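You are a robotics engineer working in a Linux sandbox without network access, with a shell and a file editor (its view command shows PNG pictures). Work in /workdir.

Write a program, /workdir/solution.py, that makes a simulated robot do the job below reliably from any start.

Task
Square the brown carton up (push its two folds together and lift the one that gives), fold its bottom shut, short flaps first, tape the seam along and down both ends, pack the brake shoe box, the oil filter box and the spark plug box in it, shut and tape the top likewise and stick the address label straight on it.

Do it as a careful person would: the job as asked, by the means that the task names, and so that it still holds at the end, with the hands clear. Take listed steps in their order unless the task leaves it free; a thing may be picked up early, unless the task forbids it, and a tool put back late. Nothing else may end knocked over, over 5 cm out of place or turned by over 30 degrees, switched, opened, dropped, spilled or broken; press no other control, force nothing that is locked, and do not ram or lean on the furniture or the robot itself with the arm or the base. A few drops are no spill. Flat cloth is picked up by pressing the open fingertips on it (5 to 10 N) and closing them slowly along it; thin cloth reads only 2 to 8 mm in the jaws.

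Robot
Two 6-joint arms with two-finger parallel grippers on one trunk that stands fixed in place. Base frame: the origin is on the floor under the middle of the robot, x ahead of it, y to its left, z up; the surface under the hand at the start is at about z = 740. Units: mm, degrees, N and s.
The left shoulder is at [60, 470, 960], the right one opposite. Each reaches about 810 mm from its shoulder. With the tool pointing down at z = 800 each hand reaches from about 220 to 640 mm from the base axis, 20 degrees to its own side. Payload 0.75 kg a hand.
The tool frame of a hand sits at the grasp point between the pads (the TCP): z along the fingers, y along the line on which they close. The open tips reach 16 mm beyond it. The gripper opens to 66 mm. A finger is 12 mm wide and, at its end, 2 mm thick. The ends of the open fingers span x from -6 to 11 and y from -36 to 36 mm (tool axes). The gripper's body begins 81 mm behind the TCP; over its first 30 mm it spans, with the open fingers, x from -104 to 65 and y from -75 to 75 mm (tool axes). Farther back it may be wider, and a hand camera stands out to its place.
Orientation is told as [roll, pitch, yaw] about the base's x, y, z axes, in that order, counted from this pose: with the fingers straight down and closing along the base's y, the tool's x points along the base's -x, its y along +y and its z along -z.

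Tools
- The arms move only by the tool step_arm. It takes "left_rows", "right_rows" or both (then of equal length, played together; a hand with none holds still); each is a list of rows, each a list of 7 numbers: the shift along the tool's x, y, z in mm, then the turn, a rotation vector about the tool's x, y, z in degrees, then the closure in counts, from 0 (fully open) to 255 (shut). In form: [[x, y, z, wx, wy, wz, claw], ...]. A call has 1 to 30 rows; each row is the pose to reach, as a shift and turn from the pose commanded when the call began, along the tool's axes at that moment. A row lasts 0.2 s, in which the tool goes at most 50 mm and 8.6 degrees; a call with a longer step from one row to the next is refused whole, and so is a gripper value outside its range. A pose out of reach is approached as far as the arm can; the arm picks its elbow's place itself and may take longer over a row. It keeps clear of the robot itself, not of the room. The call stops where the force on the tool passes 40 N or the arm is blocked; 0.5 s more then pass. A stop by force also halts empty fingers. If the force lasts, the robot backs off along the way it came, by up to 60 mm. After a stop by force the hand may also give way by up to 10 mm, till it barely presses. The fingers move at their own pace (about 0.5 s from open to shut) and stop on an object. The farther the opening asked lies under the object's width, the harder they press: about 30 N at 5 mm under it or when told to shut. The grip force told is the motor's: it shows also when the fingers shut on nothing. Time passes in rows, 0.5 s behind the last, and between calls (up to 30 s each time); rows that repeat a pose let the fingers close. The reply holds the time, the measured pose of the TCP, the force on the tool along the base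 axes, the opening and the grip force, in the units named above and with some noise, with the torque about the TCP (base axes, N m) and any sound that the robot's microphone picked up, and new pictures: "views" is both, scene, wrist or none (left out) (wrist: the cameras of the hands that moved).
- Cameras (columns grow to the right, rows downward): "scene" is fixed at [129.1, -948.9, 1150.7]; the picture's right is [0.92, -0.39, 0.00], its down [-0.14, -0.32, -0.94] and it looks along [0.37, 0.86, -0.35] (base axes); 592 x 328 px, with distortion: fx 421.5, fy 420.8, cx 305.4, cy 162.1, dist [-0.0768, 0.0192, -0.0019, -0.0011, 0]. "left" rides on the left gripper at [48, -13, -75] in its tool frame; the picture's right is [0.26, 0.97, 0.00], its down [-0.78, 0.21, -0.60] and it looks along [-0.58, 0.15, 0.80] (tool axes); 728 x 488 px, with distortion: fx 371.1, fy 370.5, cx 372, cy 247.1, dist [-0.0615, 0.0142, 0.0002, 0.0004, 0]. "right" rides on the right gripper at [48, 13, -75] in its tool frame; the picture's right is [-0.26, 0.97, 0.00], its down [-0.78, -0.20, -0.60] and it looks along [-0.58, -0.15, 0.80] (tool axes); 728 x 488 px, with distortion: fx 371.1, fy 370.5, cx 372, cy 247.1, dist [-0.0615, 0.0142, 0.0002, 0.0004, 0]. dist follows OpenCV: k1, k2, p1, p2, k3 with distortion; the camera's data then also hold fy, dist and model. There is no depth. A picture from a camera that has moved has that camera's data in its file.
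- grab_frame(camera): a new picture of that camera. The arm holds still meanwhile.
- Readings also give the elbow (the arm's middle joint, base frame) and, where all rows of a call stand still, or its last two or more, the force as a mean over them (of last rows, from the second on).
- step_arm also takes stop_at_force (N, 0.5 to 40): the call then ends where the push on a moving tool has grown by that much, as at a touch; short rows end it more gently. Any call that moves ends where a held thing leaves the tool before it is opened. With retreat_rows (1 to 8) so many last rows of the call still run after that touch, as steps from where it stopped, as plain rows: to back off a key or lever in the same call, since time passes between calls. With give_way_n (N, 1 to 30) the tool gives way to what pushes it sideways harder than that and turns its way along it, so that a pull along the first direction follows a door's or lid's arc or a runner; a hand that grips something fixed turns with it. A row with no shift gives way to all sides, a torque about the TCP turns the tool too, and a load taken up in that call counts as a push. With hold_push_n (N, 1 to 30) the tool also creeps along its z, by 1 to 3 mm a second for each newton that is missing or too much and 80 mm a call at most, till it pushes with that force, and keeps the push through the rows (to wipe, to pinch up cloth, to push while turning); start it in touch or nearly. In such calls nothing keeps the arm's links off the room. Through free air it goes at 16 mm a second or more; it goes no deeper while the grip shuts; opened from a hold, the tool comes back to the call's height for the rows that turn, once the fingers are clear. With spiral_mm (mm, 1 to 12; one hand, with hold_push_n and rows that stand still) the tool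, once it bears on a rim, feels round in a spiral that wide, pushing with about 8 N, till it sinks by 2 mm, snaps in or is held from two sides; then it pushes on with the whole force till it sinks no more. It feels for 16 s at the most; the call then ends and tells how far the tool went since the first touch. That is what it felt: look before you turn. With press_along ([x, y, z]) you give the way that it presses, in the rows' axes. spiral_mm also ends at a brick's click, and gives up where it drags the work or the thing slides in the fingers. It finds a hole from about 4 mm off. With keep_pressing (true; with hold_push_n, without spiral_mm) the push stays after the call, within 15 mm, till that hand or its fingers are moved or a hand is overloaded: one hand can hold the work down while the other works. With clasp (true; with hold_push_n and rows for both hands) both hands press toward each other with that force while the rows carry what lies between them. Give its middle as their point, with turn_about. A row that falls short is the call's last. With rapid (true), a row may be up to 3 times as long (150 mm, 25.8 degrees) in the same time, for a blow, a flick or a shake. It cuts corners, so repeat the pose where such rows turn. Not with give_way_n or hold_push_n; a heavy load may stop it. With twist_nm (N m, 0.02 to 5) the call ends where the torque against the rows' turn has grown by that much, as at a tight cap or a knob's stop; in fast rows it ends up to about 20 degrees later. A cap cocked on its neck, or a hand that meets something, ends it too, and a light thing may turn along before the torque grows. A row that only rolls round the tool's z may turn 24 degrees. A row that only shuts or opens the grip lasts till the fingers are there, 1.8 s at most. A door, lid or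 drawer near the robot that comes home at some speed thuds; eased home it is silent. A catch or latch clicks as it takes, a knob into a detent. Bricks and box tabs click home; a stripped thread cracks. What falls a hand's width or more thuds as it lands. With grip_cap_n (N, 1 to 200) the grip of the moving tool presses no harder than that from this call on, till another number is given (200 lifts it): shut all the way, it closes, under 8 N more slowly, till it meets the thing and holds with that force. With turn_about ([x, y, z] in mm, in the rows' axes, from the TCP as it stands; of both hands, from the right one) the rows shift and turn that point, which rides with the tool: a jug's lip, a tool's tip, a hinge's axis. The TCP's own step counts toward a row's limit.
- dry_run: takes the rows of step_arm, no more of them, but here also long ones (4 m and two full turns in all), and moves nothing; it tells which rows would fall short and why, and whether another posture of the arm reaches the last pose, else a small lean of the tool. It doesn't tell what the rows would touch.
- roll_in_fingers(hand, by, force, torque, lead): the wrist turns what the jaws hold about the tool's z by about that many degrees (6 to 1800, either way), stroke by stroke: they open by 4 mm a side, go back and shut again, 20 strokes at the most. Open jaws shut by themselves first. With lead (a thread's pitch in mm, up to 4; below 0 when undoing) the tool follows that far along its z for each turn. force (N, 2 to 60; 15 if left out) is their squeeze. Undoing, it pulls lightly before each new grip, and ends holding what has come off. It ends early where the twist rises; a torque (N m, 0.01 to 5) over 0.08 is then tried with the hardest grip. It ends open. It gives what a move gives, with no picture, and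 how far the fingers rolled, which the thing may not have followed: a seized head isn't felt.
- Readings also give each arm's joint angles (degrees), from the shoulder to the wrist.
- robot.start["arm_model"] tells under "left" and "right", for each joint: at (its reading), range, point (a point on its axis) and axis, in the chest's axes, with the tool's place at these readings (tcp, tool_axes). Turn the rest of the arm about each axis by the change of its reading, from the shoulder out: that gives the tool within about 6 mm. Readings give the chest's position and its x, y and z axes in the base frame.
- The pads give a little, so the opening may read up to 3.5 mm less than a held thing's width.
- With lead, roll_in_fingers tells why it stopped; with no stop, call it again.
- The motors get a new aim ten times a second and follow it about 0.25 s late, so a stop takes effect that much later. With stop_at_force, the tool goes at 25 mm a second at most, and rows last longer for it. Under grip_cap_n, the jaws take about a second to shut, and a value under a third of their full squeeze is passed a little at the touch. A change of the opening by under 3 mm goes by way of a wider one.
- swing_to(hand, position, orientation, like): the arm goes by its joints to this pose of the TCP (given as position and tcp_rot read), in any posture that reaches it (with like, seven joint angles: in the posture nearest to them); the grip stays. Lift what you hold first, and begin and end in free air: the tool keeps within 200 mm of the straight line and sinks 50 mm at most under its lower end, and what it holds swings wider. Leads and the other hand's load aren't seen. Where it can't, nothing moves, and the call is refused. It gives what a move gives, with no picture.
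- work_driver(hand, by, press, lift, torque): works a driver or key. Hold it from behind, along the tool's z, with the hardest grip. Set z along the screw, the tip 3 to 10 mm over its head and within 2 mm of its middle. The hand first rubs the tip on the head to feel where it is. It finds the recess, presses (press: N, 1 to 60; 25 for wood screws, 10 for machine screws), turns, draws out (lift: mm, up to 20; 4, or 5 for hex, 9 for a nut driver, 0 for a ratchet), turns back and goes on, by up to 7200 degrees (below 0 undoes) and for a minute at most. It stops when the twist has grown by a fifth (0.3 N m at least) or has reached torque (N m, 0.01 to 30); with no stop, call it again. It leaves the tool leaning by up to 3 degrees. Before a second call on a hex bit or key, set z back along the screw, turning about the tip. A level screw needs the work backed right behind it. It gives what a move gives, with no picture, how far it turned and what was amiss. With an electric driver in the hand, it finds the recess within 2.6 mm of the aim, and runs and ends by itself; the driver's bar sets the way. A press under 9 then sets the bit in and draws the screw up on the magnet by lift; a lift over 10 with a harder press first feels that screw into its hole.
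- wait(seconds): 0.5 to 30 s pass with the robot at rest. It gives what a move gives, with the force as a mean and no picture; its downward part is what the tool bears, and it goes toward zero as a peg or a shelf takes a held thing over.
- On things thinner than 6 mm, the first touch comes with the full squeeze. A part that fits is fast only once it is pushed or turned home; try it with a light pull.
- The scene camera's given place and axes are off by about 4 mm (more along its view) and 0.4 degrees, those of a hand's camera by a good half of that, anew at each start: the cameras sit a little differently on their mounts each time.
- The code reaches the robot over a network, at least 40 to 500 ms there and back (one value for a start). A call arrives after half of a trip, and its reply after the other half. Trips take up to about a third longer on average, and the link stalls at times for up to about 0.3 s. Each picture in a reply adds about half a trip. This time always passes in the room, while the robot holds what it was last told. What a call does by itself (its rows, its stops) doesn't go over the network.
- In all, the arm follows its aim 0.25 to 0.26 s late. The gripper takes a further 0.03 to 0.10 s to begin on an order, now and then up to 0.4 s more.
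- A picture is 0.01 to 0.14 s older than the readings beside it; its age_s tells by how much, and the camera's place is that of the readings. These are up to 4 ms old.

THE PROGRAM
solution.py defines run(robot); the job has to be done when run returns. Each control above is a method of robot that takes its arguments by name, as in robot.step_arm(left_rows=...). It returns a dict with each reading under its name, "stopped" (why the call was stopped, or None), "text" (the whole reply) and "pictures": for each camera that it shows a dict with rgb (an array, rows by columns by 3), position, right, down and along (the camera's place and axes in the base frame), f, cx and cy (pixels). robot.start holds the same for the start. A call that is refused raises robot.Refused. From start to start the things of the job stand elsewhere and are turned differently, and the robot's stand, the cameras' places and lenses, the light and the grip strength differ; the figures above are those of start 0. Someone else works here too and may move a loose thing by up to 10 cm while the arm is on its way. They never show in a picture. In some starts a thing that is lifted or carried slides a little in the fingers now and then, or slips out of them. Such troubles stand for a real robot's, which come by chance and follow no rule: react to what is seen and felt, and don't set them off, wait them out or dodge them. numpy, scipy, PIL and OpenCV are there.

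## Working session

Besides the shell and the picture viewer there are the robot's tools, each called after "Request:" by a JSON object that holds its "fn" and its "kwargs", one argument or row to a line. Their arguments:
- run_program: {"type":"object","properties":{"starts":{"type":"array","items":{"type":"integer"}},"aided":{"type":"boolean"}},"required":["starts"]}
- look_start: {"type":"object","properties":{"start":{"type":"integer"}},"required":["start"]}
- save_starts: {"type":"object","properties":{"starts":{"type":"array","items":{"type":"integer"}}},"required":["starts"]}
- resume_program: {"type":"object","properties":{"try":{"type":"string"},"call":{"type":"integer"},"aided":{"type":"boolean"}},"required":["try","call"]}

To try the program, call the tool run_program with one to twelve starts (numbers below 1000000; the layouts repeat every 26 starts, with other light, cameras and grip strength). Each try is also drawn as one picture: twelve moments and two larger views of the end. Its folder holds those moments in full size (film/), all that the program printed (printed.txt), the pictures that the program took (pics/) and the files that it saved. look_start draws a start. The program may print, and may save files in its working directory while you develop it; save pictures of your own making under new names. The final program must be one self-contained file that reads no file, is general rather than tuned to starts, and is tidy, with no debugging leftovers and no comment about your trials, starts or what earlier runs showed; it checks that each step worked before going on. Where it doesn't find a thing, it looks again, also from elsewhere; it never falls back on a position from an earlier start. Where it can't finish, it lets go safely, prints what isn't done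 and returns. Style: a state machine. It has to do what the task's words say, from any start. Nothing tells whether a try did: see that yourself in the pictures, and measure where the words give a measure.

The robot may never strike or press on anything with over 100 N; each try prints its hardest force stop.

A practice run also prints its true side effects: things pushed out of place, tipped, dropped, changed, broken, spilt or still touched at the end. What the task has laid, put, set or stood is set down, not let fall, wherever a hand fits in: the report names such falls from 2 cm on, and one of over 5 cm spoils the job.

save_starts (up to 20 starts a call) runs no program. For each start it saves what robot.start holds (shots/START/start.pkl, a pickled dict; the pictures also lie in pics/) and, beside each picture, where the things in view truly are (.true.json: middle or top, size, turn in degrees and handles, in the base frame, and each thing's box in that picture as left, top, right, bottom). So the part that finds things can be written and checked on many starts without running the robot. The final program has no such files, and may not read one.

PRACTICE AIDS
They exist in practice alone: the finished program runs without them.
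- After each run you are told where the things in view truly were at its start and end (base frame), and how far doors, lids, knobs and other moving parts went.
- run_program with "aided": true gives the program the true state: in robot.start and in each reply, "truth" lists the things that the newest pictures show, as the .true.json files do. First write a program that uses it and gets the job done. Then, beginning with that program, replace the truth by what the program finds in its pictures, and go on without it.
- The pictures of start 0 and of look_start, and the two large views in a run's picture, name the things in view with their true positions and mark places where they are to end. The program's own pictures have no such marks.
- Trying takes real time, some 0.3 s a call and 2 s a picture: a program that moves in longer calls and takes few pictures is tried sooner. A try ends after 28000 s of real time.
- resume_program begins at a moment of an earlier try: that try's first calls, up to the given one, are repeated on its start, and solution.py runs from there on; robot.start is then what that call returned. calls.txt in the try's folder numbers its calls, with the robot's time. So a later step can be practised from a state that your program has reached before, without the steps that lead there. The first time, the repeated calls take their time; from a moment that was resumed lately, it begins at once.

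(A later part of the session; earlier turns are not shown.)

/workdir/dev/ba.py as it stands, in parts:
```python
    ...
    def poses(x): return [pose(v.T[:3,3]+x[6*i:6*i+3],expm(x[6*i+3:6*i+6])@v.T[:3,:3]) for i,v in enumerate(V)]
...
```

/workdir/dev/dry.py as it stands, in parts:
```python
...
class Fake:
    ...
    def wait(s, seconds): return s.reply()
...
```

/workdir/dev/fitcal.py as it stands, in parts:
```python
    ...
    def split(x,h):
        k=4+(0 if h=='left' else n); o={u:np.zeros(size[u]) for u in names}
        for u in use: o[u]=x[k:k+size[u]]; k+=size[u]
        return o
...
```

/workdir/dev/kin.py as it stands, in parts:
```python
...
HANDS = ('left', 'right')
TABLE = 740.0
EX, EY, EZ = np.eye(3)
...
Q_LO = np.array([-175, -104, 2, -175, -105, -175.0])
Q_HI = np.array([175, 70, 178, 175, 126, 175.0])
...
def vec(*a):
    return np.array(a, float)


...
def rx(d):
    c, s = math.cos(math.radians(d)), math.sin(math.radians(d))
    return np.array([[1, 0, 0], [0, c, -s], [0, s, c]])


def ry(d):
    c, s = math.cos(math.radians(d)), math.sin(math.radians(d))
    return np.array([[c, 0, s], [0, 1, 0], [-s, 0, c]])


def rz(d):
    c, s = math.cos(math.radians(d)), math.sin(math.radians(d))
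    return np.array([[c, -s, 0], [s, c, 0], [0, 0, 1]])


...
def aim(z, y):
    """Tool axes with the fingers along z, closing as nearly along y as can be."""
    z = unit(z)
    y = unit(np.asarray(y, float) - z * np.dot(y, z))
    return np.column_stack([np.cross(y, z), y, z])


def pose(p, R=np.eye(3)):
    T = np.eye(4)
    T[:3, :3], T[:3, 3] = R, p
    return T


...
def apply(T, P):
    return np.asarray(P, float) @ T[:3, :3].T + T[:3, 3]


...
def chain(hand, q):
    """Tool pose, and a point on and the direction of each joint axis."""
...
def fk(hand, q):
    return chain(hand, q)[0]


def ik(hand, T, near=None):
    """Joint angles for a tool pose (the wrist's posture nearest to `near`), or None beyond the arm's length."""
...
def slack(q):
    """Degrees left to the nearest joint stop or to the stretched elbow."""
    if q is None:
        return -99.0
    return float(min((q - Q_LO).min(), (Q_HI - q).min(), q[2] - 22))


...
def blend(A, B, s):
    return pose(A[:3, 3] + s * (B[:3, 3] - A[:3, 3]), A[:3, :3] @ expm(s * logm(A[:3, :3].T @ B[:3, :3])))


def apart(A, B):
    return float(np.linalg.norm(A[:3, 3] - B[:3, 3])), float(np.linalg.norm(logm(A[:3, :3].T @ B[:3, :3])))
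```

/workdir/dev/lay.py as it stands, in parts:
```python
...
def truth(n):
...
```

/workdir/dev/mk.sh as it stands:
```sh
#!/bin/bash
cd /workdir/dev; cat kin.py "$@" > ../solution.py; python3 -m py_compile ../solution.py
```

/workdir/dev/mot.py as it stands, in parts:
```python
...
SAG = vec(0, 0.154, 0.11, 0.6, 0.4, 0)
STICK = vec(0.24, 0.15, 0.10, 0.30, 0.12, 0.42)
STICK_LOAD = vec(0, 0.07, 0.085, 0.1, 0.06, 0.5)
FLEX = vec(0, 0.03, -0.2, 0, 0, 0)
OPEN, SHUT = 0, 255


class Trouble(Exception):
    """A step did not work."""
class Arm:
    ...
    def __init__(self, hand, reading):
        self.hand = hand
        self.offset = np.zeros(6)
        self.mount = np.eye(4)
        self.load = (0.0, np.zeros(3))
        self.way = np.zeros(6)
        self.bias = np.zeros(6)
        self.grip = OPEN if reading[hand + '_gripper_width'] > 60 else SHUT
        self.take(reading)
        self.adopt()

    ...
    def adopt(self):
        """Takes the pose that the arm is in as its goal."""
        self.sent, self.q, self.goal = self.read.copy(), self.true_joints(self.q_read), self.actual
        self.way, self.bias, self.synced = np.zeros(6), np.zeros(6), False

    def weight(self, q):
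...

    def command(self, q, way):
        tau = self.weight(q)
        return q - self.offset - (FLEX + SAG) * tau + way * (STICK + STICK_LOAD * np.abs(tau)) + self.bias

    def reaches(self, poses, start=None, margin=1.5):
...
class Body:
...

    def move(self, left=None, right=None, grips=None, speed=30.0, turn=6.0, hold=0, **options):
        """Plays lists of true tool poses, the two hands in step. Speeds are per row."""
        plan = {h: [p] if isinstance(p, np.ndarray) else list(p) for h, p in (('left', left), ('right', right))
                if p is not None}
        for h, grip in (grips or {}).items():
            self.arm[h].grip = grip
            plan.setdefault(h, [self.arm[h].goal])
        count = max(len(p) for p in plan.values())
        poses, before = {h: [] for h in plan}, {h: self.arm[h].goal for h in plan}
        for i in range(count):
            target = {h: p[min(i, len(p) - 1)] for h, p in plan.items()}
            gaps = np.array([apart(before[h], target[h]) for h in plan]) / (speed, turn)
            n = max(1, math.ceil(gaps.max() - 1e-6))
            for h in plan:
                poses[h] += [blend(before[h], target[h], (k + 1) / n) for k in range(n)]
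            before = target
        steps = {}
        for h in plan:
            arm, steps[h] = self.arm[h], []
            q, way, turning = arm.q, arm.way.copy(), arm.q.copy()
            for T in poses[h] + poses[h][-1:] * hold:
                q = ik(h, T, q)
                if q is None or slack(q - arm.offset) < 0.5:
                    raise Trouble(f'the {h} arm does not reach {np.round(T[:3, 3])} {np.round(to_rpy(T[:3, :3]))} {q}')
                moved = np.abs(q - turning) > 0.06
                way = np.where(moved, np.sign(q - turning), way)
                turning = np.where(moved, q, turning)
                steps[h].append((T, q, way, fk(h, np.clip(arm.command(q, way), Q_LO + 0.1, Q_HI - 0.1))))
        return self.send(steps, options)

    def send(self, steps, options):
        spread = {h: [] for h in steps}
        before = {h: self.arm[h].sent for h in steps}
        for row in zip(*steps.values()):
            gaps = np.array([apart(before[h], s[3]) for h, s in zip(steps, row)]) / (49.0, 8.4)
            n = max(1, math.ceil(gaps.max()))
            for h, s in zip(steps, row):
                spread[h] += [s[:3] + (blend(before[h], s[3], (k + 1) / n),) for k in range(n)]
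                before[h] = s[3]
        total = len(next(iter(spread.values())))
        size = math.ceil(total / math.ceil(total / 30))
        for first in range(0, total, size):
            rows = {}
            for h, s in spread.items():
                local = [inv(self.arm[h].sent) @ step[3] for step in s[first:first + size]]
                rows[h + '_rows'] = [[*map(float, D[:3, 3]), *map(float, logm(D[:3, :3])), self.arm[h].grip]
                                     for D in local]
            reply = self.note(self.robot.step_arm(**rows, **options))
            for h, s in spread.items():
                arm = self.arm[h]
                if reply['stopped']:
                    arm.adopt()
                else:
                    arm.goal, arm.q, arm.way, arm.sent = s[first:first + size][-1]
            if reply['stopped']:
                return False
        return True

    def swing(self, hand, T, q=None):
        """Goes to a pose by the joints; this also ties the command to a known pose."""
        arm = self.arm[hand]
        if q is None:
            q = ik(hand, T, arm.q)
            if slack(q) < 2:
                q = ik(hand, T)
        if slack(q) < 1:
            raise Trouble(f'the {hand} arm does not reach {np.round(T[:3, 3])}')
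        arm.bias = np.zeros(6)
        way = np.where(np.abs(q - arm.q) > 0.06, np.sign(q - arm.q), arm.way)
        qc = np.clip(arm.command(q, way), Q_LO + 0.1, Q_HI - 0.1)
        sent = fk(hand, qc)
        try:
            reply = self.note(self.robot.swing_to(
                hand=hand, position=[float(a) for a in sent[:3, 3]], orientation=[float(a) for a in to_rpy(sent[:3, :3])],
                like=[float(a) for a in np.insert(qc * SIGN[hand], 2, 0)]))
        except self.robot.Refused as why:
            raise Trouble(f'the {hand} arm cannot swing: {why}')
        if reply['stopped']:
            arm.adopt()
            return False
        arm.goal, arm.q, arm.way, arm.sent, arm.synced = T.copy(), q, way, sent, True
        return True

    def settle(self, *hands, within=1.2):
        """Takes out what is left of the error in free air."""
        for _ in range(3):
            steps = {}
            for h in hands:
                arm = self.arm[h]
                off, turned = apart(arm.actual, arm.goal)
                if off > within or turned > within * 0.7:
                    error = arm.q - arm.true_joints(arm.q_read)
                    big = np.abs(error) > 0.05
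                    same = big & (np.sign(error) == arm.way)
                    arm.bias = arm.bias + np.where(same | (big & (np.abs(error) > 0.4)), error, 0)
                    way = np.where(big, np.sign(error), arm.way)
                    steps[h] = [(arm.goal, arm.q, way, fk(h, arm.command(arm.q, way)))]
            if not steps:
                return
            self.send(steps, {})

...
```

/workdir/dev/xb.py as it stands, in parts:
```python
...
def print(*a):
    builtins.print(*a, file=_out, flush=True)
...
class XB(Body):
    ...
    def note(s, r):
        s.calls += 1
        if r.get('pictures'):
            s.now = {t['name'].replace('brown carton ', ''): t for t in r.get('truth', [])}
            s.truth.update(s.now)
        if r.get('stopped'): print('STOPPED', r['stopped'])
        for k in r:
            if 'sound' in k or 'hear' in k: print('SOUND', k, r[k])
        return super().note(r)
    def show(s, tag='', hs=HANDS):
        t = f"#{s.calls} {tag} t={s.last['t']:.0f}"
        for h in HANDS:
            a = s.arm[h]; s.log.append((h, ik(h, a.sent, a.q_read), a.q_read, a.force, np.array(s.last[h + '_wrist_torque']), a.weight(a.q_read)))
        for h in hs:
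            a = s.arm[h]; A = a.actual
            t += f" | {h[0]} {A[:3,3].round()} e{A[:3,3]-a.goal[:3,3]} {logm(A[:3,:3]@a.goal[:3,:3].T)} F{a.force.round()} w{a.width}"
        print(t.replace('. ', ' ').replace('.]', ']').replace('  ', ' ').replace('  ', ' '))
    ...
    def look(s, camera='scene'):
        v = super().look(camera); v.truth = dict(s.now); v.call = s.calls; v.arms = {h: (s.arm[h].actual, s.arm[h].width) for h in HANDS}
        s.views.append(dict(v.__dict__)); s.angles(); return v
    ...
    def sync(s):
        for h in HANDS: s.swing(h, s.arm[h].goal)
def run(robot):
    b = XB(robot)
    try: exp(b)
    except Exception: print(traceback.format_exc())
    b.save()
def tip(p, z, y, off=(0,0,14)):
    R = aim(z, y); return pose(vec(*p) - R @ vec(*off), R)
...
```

```bash
cd /workdir/dev; cat > geo.py <<'E'


def grid(xs, ys, zs, step=13.0):
    """Points on the faces of a box."""
    axes = [np.linspace(a, b, max(2, int((b - a) / step) + 2)) for a, b in (xs, ys, zs)]
    P = np.stack(np.meshgrid(*axes, indexing='ij'), -1).reshape(-1, 3)
    return P[((P == P.min(0)) | (P == P.max(0))).any(1)]


def block(T, xs, ys, zs):
    """A box given by its extents in the frame T: its centre's pose and half sizes."""
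    lo, hi = np.array([xs, ys, zs], float).T
    return T @ pose((lo + hi) / 2), (hi - lo) / 2


HAND_PARTS = [((-38, 25), (-75, 75), (-104, -78)), ((25, 63), (-25, 25), (-97, -73)),
              ((-115, -38), (-25, 25), (-145, -98)), ((-35, 35), (-35, 35), (-230, -104))]
HAND_POINTS = np.vstack([grid(*part, step=16) for part in HAND_PARTS])
FINGER_Z, FINGER_THICK = [15, 0, -20, -40, -60, -78], [2, 7, 14, 24, 28, 28]


def finger_points(width, skip):
    """Points on both fingers, without the last `skip` mm of their tips."""
    points = []
    for z in np.arange(15.0 - skip, -79, -11):
        s = min(1, (15 - z) / 73)
        inner, outer = width / 2 + 0.087 * (15 - z), width / 2 + np.interp(-z, np.negative(FINGER_Z), FINGER_THICK)
        points += [(x, y, z) for x in np.linspace(-1.5 - 26.5 * s, 8.5 + 21.5 * s, 2 + int(3 * s))
                   for y in (inner, outer, -inner, -outer)]
    return np.array(points).reshape(-1, 3)


def hand_blocks(T, width):
    fingers = [((-14, 18), (-width / 2 - 14, width / 2 + 14), (-20, 15)),
               ((-28, 30), (-width / 2 - 28, width / 2 + 28), (-78, -20))]
    return [block(T, *part) for part in HAND_PARTS + fingers]


def link_blocks(hand, q):
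    _, P, _ = chain(hand, q)
    return [block(pose(a, aim(b - a, np.cross(b - a, EZ + 0.01))), (-r, r), (-r, r), (-20, np.linalg.norm(b - a) + 20))
            for a, b, r in ((P[1], P[2], 42), (P[2], P[3], 36))]


def clearance(points, blocks):
    """Least distance from the points to the boxes; below zero inside."""
    least = 200.0
    middle = points.mean(0)
    radius = np.linalg.norm(points - middle, axis=1).max()
    for T, half in blocks:
        if np.linalg.norm(np.maximum(np.abs((middle - T[:3, 3]) @ T[:3, :3]) - half, 0)) - radius < least:
            d = np.abs((points - T[:3, 3]) @ T[:3, :3]) - half
            out = np.maximum(d, 0)
            least = min(least, (np.sqrt((out * out).sum(1)) + np.minimum(d.max(1), 0)).min())
    return least


LONG, WIDE, TALL, FLAP = 220.0, 150.0, 101.0, 76.0
SIDES = ('front', 'right', 'back', 'left')
ROBOT_STAND = block(np.eye(4), (-400, 175), (-700, 700), (700, 853))


class Carton:
    """The carton. Its frame lies in its middle: x along the long walls, y toward the top, z from front to back."""

    def __init__(self, T, shear=2.0, flaps=None):
        self.T, self.shear = T, shear
        self.flaps = {(side, end): 0.0 for side in SIDES for end in (-1, 1)}
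        self.flaps.update(flaps or {})

    def but(self, T=None, shear=None, flaps=None):
        return Carton(self.T if T is None else T, self.shear if shear is None else shear, {**self.flaps, **(flaps or {})})

    def wall(self, side):
        """Frame in the middle of a wall's card: y toward the top, z outward."""
        u = ry(-self.shear) @ EX
        at, out = (-WIDE / 2 * u, -EZ) if side in ('front', 'back') else (LONG / 2 * EX, np.cross(EY, u))
        sign = 1 if side in ('front', 'right') else -1
        return self.T @ pose(sign * (at + 2 * out), aim(sign * out, EY))

    def flap(self, side, end, angle=None):
        """Frame on a flap's crease: y toward its free edge, z outward."""
        angle = self.flaps[side, end] if angle is None else angle
        crease = 50.8 if side in ('front', 'back') else 46.8
        return self.wall(side) @ pose((0, end * crease, 0), rz(90 - 90 * end) @ rx(-angle))

    def blocks(self):
        boxes = []
        for side in SIDES:
            half = LONG / 2 if side in ('front', 'back') else WIDE / 2
            boxes.append(block(self.wall(side), (-half, half), (-TALL / 2, TALL / 2), (-1.5, 1.5)))
            boxes += [block(self.flap(side, end), (3 - half, half - 3), (0, FLAP), (-1.5, 1.5)) for end in (-1, 1)]
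        return boxes

    @staticmethod
    def lying(front, shear, flaps=None):
        """The carton on its front wall, from the frame under that wall's middle."""
        return Carton(front @ pose(3.5 * EZ + WIDE / 2 * ry(-shear) @ EX), shear, flaps)


class Room:
    """What one arm has to keep clear of."""

    def __init__(self, hand, blocks, width=66.0, skip=0.0):
        self.hand, self.blocks = hand, list(blocks) + [ROBOT_STAND]
        self.points = np.vstack([HAND_POINTS, finger_points(width, skip)])

    def gap(self, q):
        T, P, _ = chain(self.hand, q)
        points = apply(T, self.points)
        forearm = P[2] + np.linspace(0, 1, 12)[:, None] * (P[3] - P[2])
        return min(clearance(points, self.blocks), points[:, 2].min() - TABLE, clearance(forearm, self.blocks) - 38)

    def way(self, start, goal, offset, margin=18.0):
        """A clear path of joint angles, by two random trees that grow toward each other."""
        scale = vec(8, 8, 6, 3, 3.5, 1.5)
        ends = [(q, self.gap(q) - 2) for q in (start, goal)]

        def free(a, b):
            n = int(np.linalg.norm((b - a) * scale) / 14) + 1
            for k in np.argsort(np.arange(1, n + 1) * 0.618 % 1) + 1:
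                q = a + (b - a) * k / n
                need = min([margin] + [gap + 0.12 * np.linalg.norm((q - end) * scale) for end, gap in ends])
                if slack(q - offset) < 0.6 or self.gap(q) < need:
                    return False
            return True

        def tidy(path):
            for _ in range(25):
                if len(path) > 2:
                    i, j = sorted(rng.choice(len(path), 2, replace=False))
                    if j > i + 1 and free(path[i], path[j]):
                        path = path[:i + 1] + path[j:]
            return path

        rng = np.random.default_rng(0)
        if free(start, goal):
            return [goal]
        trees = [[(start, None)], [(goal, None)]]
        for k in range(900):
            grown, other = trees[k % 2], trees[1 - k % 2]
            mix = start + rng.uniform(-0.1, 1.1) * (goal - start)
            aimed = mix + vec(0, -12, 0, 0, 0, 0) + rng.normal(0, 1, 6) * vec(12, 14, 16, 15, 15, 15) * (0.5 + k / 200)
            node = min(grown, key=lambda n: np.linalg.norm((n[0] - aimed) * scale))
            q = node[0] + (aimed - node[0]) * min(1, 110 / np.linalg.norm((aimed - node[0]) * scale))
            if not free(node[0], q):
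                continue
            grown.append((q, node))
            near = min(other, key=lambda n: np.linalg.norm((n[0] - q) * scale))
            if free(q, near[0]):
                halves = [[], []]
                for half, n in zip(halves, (grown[-1], near)):
                    while n is not None:
                        half.append(n[0])
                        n = n[1]
                return tidy(halves[k % 2][::-1] + halves[1 - k % 2])[1:]
        return None
E
python3 - <<'P'
s=open('/workdir/dev/mot.py').read()
s=s.replace("""OPEN, SHUT = 0, 255
""","""GIVE = vec(0.78, 0.2, 0.17, 0.6, 0.4, 2.0)
OPEN, SHUT = 0, 255
""")
s=s.replace("""        self.bias = np.zeros(6)
        self.grip =""","""        self.bias = np.zeros(6)
        self.point = vec(3.5, 0, 15)
        self.grip =""")
s=s.replace("self.way, self.bias, self.synced = np.zeros(6), np.zeros(6), False","self.way, self.bias, self.press = np.zeros(6), np.zeros(6), np.zeros(3)")
s=s.replace("""    def command(self, q, way):
        tau = self.weight(q)
        return q - self.offset - (FLEX + SAG) * tau + way * (STICK + STICK_LOAD * np.abs(tau)) + self.bias
""","""    def command(self, q, way, press=None):
        tau = self.weight(q)
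        aimed = q - self.offset - (FLEX + SAG) * tau + way * (STICK + STICK_LOAD * np.abs(tau)) + self.bias
        if press is not None and press.any():
            T, P, A = chain(self.hand, q)
            aimed += GIVE * (A * np.cross(apply(T, self.point) - P, press)).sum(1) / 1000
        return np.clip(aimed, Q_LO + 0.1, Q_HI - 0.1)
""")
s=s.replace("def move(self, left=None, right=None, grips=None, speed=30.0, turn=6.0, hold=0, **options):","def move(self, left=None, right=None, grips=None, press=None, speed=30.0, turn=6.0, hold=0, least=1, **options):")
s=s.replace('''"""Plays lists of true tool poses, the two hands in step. Speeds are per row."""''','''"""Plays lists of true tool poses, the two hands in step, while their pushes change to `press`."""''')
s=s.replace("""        count = max(len(p) for p in plan.values())""","""        for h in press or {}:
            plan.setdefault(h, [self.arm[h].goal])
            least = max(least, math.ceil(np.linalg.norm(press[h] - self.arm[h].press) / 4))
        count = max(len(p) for p in plan.values())""")
s=s.replace("n = max(1, math.ceil(gaps.max() - 1e-6))","n = max(math.ceil(least / count), math.ceil(gaps.max() - 1e-6))")
s=s.replace("""            for T in poses[h] + poses[h][-1:] * hold:
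""","""            for k, T in enumerate(poses[h] + poses[h][-1:] * hold):
                push = arm.press + min(1, (k + 1) / len(poses[h])) * ((press or {}).get(h, arm.press) - arm.press)
""")
s=s.replace("steps[h].append((T, q, way, fk(h, np.clip(arm.command(q, way), Q_LO + 0.1, Q_HI - 0.1))))","steps[h].append((T, q, way, push, fk(h, arm.command(q, way, push))))")
s=s.replace("apart(before[h], s[3])","apart(before[h], s[4])").replace("s[:3] + (blend(before[h], s[3], (k + 1) / n),)","s[:4] + (blend(before[h], s[4], (k + 1) / n),)").replace("before[h] = s[3]","before[h] = s[4]").replace("@ step[3] for","@ step[4] for")
s=s.replace("arm.goal, arm.q, arm.way, arm.sent = s[first:first + size][-1]","arm.goal, arm.q, arm.way, arm.press, arm.sent = s[first:first + size][-1]")
s=s.replace("qc = np.clip(arm.command(q, way), Q_LO + 0.1, Q_HI - 0.1)","qc = arm.command(q, way)")
s=s.replace("arm.goal, arm.q, arm.way, arm.sent, arm.synced = T.copy(), q, way, sent, True","arm.goal, arm.q, arm.way, arm.press, arm.sent = T.copy(), q, way, np.zeros(3), sent")
s=s.replace("steps[h] = [(arm.goal, arm.q, way, fk(h, arm.command(arm.q, way)))]","steps[h] = [(arm.goal, arm.q, way, arm.press, fk(h, arm.command(arm.q, way, arm.press)))]")
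s=s.replace("""    def settle(self""","""    def room(self, hand, blocks, width=None, skip=0.0):
        \"\"\"The obstacles for one arm: the given boxes and the other arm where it stands.\"\"\"
        other = self.arm[HANDS[hand == 'left']]
        blocks = list(blocks) + hand_blocks(other.goal, other.width) + link_blocks(other.hand, other.q)
        return Room(hand, blocks, self.arm[hand].width if width is None else width, skip)

    def travel(self, hand, T, blocks, q=None, grip=None):
        \"\"\"Goes through free air to a pose, round the obstacles.\"\"\"
        arm = self.arm[hand]
        if q is None:
            postures = [ik(hand, T, arm.q), ik(hand, T), ik(hand, T, vec(0, 0, 90, 0, -60, 0))]
            q = next((p for p in postures if p is not None and slack(p - arm.offset) > 2), None)
        if q is None:
            raise Trouble(f'the {hand} arm does not reach {np.round(T[:3, 3])}')
        width = arm.width if grip is None else max(arm.width, 66 * (1 - grip / 255))
        path = self.room(hand, blocks, width).way(arm.q, q, arm.offset)
        if path is None:
            raise Trouble(f'the {hand} arm finds no clear way')
        arm.bias, steps, before = np.zeros(6), [], arm.q
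        arm.grip = arm.grip if grip is None else grip
        for p in path:
            n = 1 + int(np.max(np.abs(p - before) / (3.5, 3.5, 4.5, 6, 6, 7)))
            way = np.where(np.abs(p - before) > 0.06, np.sign(p - before), arm.way)
            for s in np.arange(1, n + 1) / n:
                at = before + s * (p - before)
                steps.append((fk(hand, at), at, way, np.zeros(3), fk(hand, arm.command(at, way))))
            before = p
        return self.send({hand: steps}, {})

    def settle(self""")
open('/workdir/dev/mot.py','w').write(s)
s=open('/workdir/dev/xb.py').read()
s=s.replace("""        for k in r:
            if 'sound' in k or 'hear' in k: print('SOUND', k, r[k])
""","""        for l in (r.get('text') or '').split('\\n'):
            if l and not l.startswith(('t:', 'left_', 'right_', 'chest', 'stopped', 'picture')) and s.calls > 1: print('TXT', l[:200])
""")
s=s.replace("def run(robot):","""    def carton(s):
        '''the model fitted to the truth of the parts in the last picture'''
        N = s.now; fl = {}; shear = getattr(s, 'K', Carton(np.eye(4))).shear
        old = getattr(s, 'K', None)
        if old: fl = dict(old.flaps)
        for k, t in N.items():
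            w = k.split()
            if w[-1] == 'flap': fl[w[0], 1 if w[1] == 'top' else -1] = t['now']
            if w[-1] == 'wall': shear = 180 - t['now'] if w[0] == 'back' else t['now']
        K = Carton(np.eye(4), shear, fl); A, B = [], []
        for k, t in N.items():
            w = k.split()
            if k == 'brown carton': A.append(K.wall('front')[:3, 3]); B.append(t['centre'])
            if w[-1] == 'wall': A.append(K.wall(w[0])[:3, 3]); B.append(t['centre'])
            if w[-1] == 'flap':
                F = K.flap(w[0], 1 if w[1] == 'top' else -1); A += [F[:3, 3], apply(F, (0, 38, 0))]; B += [t['pivot'], t['centre']]
        A, B = np.array(A), np.array(B, float)
        R = Rot.align_vectors(B - B.mean(0), A - A.mean(0))[0].as_matrix()
        K.T = pose(B.mean(0) - R @ A.mean(0), R); s.K = K
        res = np.abs(apply(K.T, A) - B).max()
        print('     K', K.T[:3, 3], 'X', (K.T[:3, 0] * 100).round(), 'Y', (K.T[:3, 1] * 100).round(), f'res {res:.1f}')
        return K
    def things(s):
        out = []
        for k, t in s.truth.items():
            if 'size' in t and 'centre' in t and k not in ('brown carton', 'address label', 'red tape gun'):
                out.append((pose(t['centre'], rz(t['yaw'])), np.array(t['size']) / 2))
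        G = pose([464, -426, 740], rz(10))
        out += [block(G, (-153, -22), (-30, -9), (0, 44)), block(G, (-22, 94), (-46, 62), (0, 58)), block(G, (94, 154), (-62, -15), (0, 54))]
        return out + [block(np.eye(4), (733, 926), (-310, 110), (740, 1005))]
def run(robot):""")
open('/workdir/dev/xb.py','w').write(s)
P
cat > xs.py <<'E'

def cframe(b):
    b.look(); t = b.truth['brown carton']
    return pose([t['centre'][0], t['centre'][1], 740], rz(t['yaw']))
def square(b, C, top=95):
    X = C[:3, 0]
    def L(x, z=0, y=0): return C @ tip([x, y, z + 2.8], ry(-45) @ -EZ, EZ, (3.5, 2, 15))
    def Rr(t, x, z, y=0): return C @ tip([x, y, z - 2.9], ry(t) @ -EZ, -EY, (-1.5, 0, 15))
    def arc(th, rho=150):
        f = vec(110, 0, 3.5) + ry(-th) @ vec(rho, 0, -(150 - rho) / 4)
        return Rr(min(32 + th * .4, 58), f[0], f[2])
    W = b.things() + Carton.lying(C, 2).blocks()
    b.travel('left', L(-118, 40, 25), W, grip=SHUT); b.travel('right', Rr(32, 272, 40), W)
    b.move(left=L(-118, 0, 25), right=Rr(32, 268, 8.7), speed=8); b.settle(*HANDS, within=0.6); b.show('down')
    b.move(left=L(-110, 0, 25), right=Rr(32, 260, 8.7), speed=4)
    b.move(press=dict(left=14 * X - 2 * EZ, right=-14 * X)); b.show('squeeze')
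    b.move(right=[Rr(32, 260 - up * up / 600, 8.7 + up) for up in (20, 45)], speed=4); b.show('up'); b.look()
    b.move(right=[arc(th) for th in (24, 30)], press=dict(left=3 * X - 2 * EZ, right=-2 * X), speed=6); b.show('30'); b.look()
    b.move(right=[arc(th, 150 - min(10, max(0, th - 38) / 2)) for th in np.arange(38, top + 1, 5.7)], press=dict(right=0 * X), speed=8); b.show('top'); b.look()
    b.move(right=[arc(th, 140) for th in np.arange(top, 40, -6)], speed=8); b.show('back'); b.look()
    b.robot.wait(seconds=10); b.look(); b.carton()
E
cat > e_sq3.py <<'E'
def exp(b):
    b.sync()
    C = cframe(b); b.carton(); square(b, C)
E
sed -i 's/cat kin.py "\$@"/cat kin.py vis.py geo.py mot.py xb.py "$@"/' mk.sh; ./mk.sh xs.py e_sq3.py; python3 dry.py; cat /tmp/dry/out.txt | cut -c1-200
```

```text
DRY: ok
     lW=2 carton[440, -25, 742] y-90 t0
     K [ 440.  -100.   746.4] X [   0. -100.    0.] Y [100.   0.   0.] res 0.3
#10 down t=20 | l [455 107 748] e[-6.2 1.6 -4.3] [ 0.8 1 -0.1] F[ 0 -0 -1] w0.0 | r [ 436 -306 755] e[-4.4 -3.4 -2.6] [-0.5 1 -0.4] F[-1 1 -1] w66.0
#12 squeeze t=23 | l [431 64 755] e[-30.5 -33.1 2.8] [-0.3 0.4 -4.3] F[ 0 -0 -1] w0.0 | r [ 427 -263 761] e[-13.5 31.2 2.8] [0.8 0.6 3.2] F[-1 1 -1] w66.0
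#13 up t=27 | l [431 64 755] e[-30.5 -33.1 2.8] [-0.3 0.4 -4.3] F[ 0 -0 -1] w0.0 | r [ 429 -260 814] e[-11.4 31.3 11.4] [ 0.8 -0.6 3.7] F[-1 1 -1] w66.0
#15 30 t=29 | l [453 90 750] e[-8.9 -7.1 -2.2] [ 0.4 0.5 -1 ] F[ 0 -0 -1] w0.0 | r [ 436 -270 833] e[-4.4 6.2 7.3] [ 0.4 -0.4 0.9] F[-1 1 -1] w66.0
#17 top t=35 | l [453 90 750] e[-8.9 -7.1 -2.2] [ 0.4 0.5 -1 ] F[ 0 -0 -1] w0.0 | r [ 440 -137 888] e[-0.3 2.1 1.4] [ 0.2 0.6 -0.3] F[-1 1 -1] w66.0
#19 back t=39 | l [453 90 750] e[-8.9 -7.1 -2.2] [ 0.4 0.5 -1 ] F[ 0 -0 -1] w0.0 | r [ 436 -258 836] e[-3.9 -3.1 -3.3] [-0.5 1.2 -0.4] F[-1 1 -1] w66.0
     K [ 440.  -100.   746.4] X [   0. -100.    0.] Y [100.   0.   0.] res 0.3
```

```bash
cd /workdir && ls && ls dev && wc -l dev/*.py
```

```text
__pycache__
dev
pics
runs
shots
solution.py
start0
view
ba.py
base.py
dry.py
e_cal.py
e_gun.py
e_gun2.py
e_hand.py
e_sq.py
e_sq2.py
e_sq3.py
e_tape.py
fitcal.py
fitsag.py
geo.py
kin.py
lay.py
mk.sh
mont.py
mot.py
nose.py
o.sh
sift_test.py
tools.py
vis.py
xb.py
xbot.py
xg.py
xs.py
   91 dev/ba.py
   10 dev/base.py
   40 dev/dry.py
   24 dev/e_cal.py
   26 dev/e_gun.py
   32 dev/e_gun2.py
   12 dev/e_hand.py
   21 dev/e_sq.py
   27 dev/e_sq2.py
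    3 dev/e_sq3.py
   27 dev/e_tape.py
   43 dev/fitcal.py
   20 dev/fitsag.py
  157 dev/geo.py
  146 dev/kin.py
   31 dev/lay.py
   18 dev/mont.py
  245 dev/mot.py
   12 dev/nose.py
   16 dev/sift_test.py
   27 dev/tools.py
   38 dev/vis.py
   91 dev/xb.py
   75 dev/xbot.py
   24 dev/xg.py
   21 dev/xs.py
 1277 total
```

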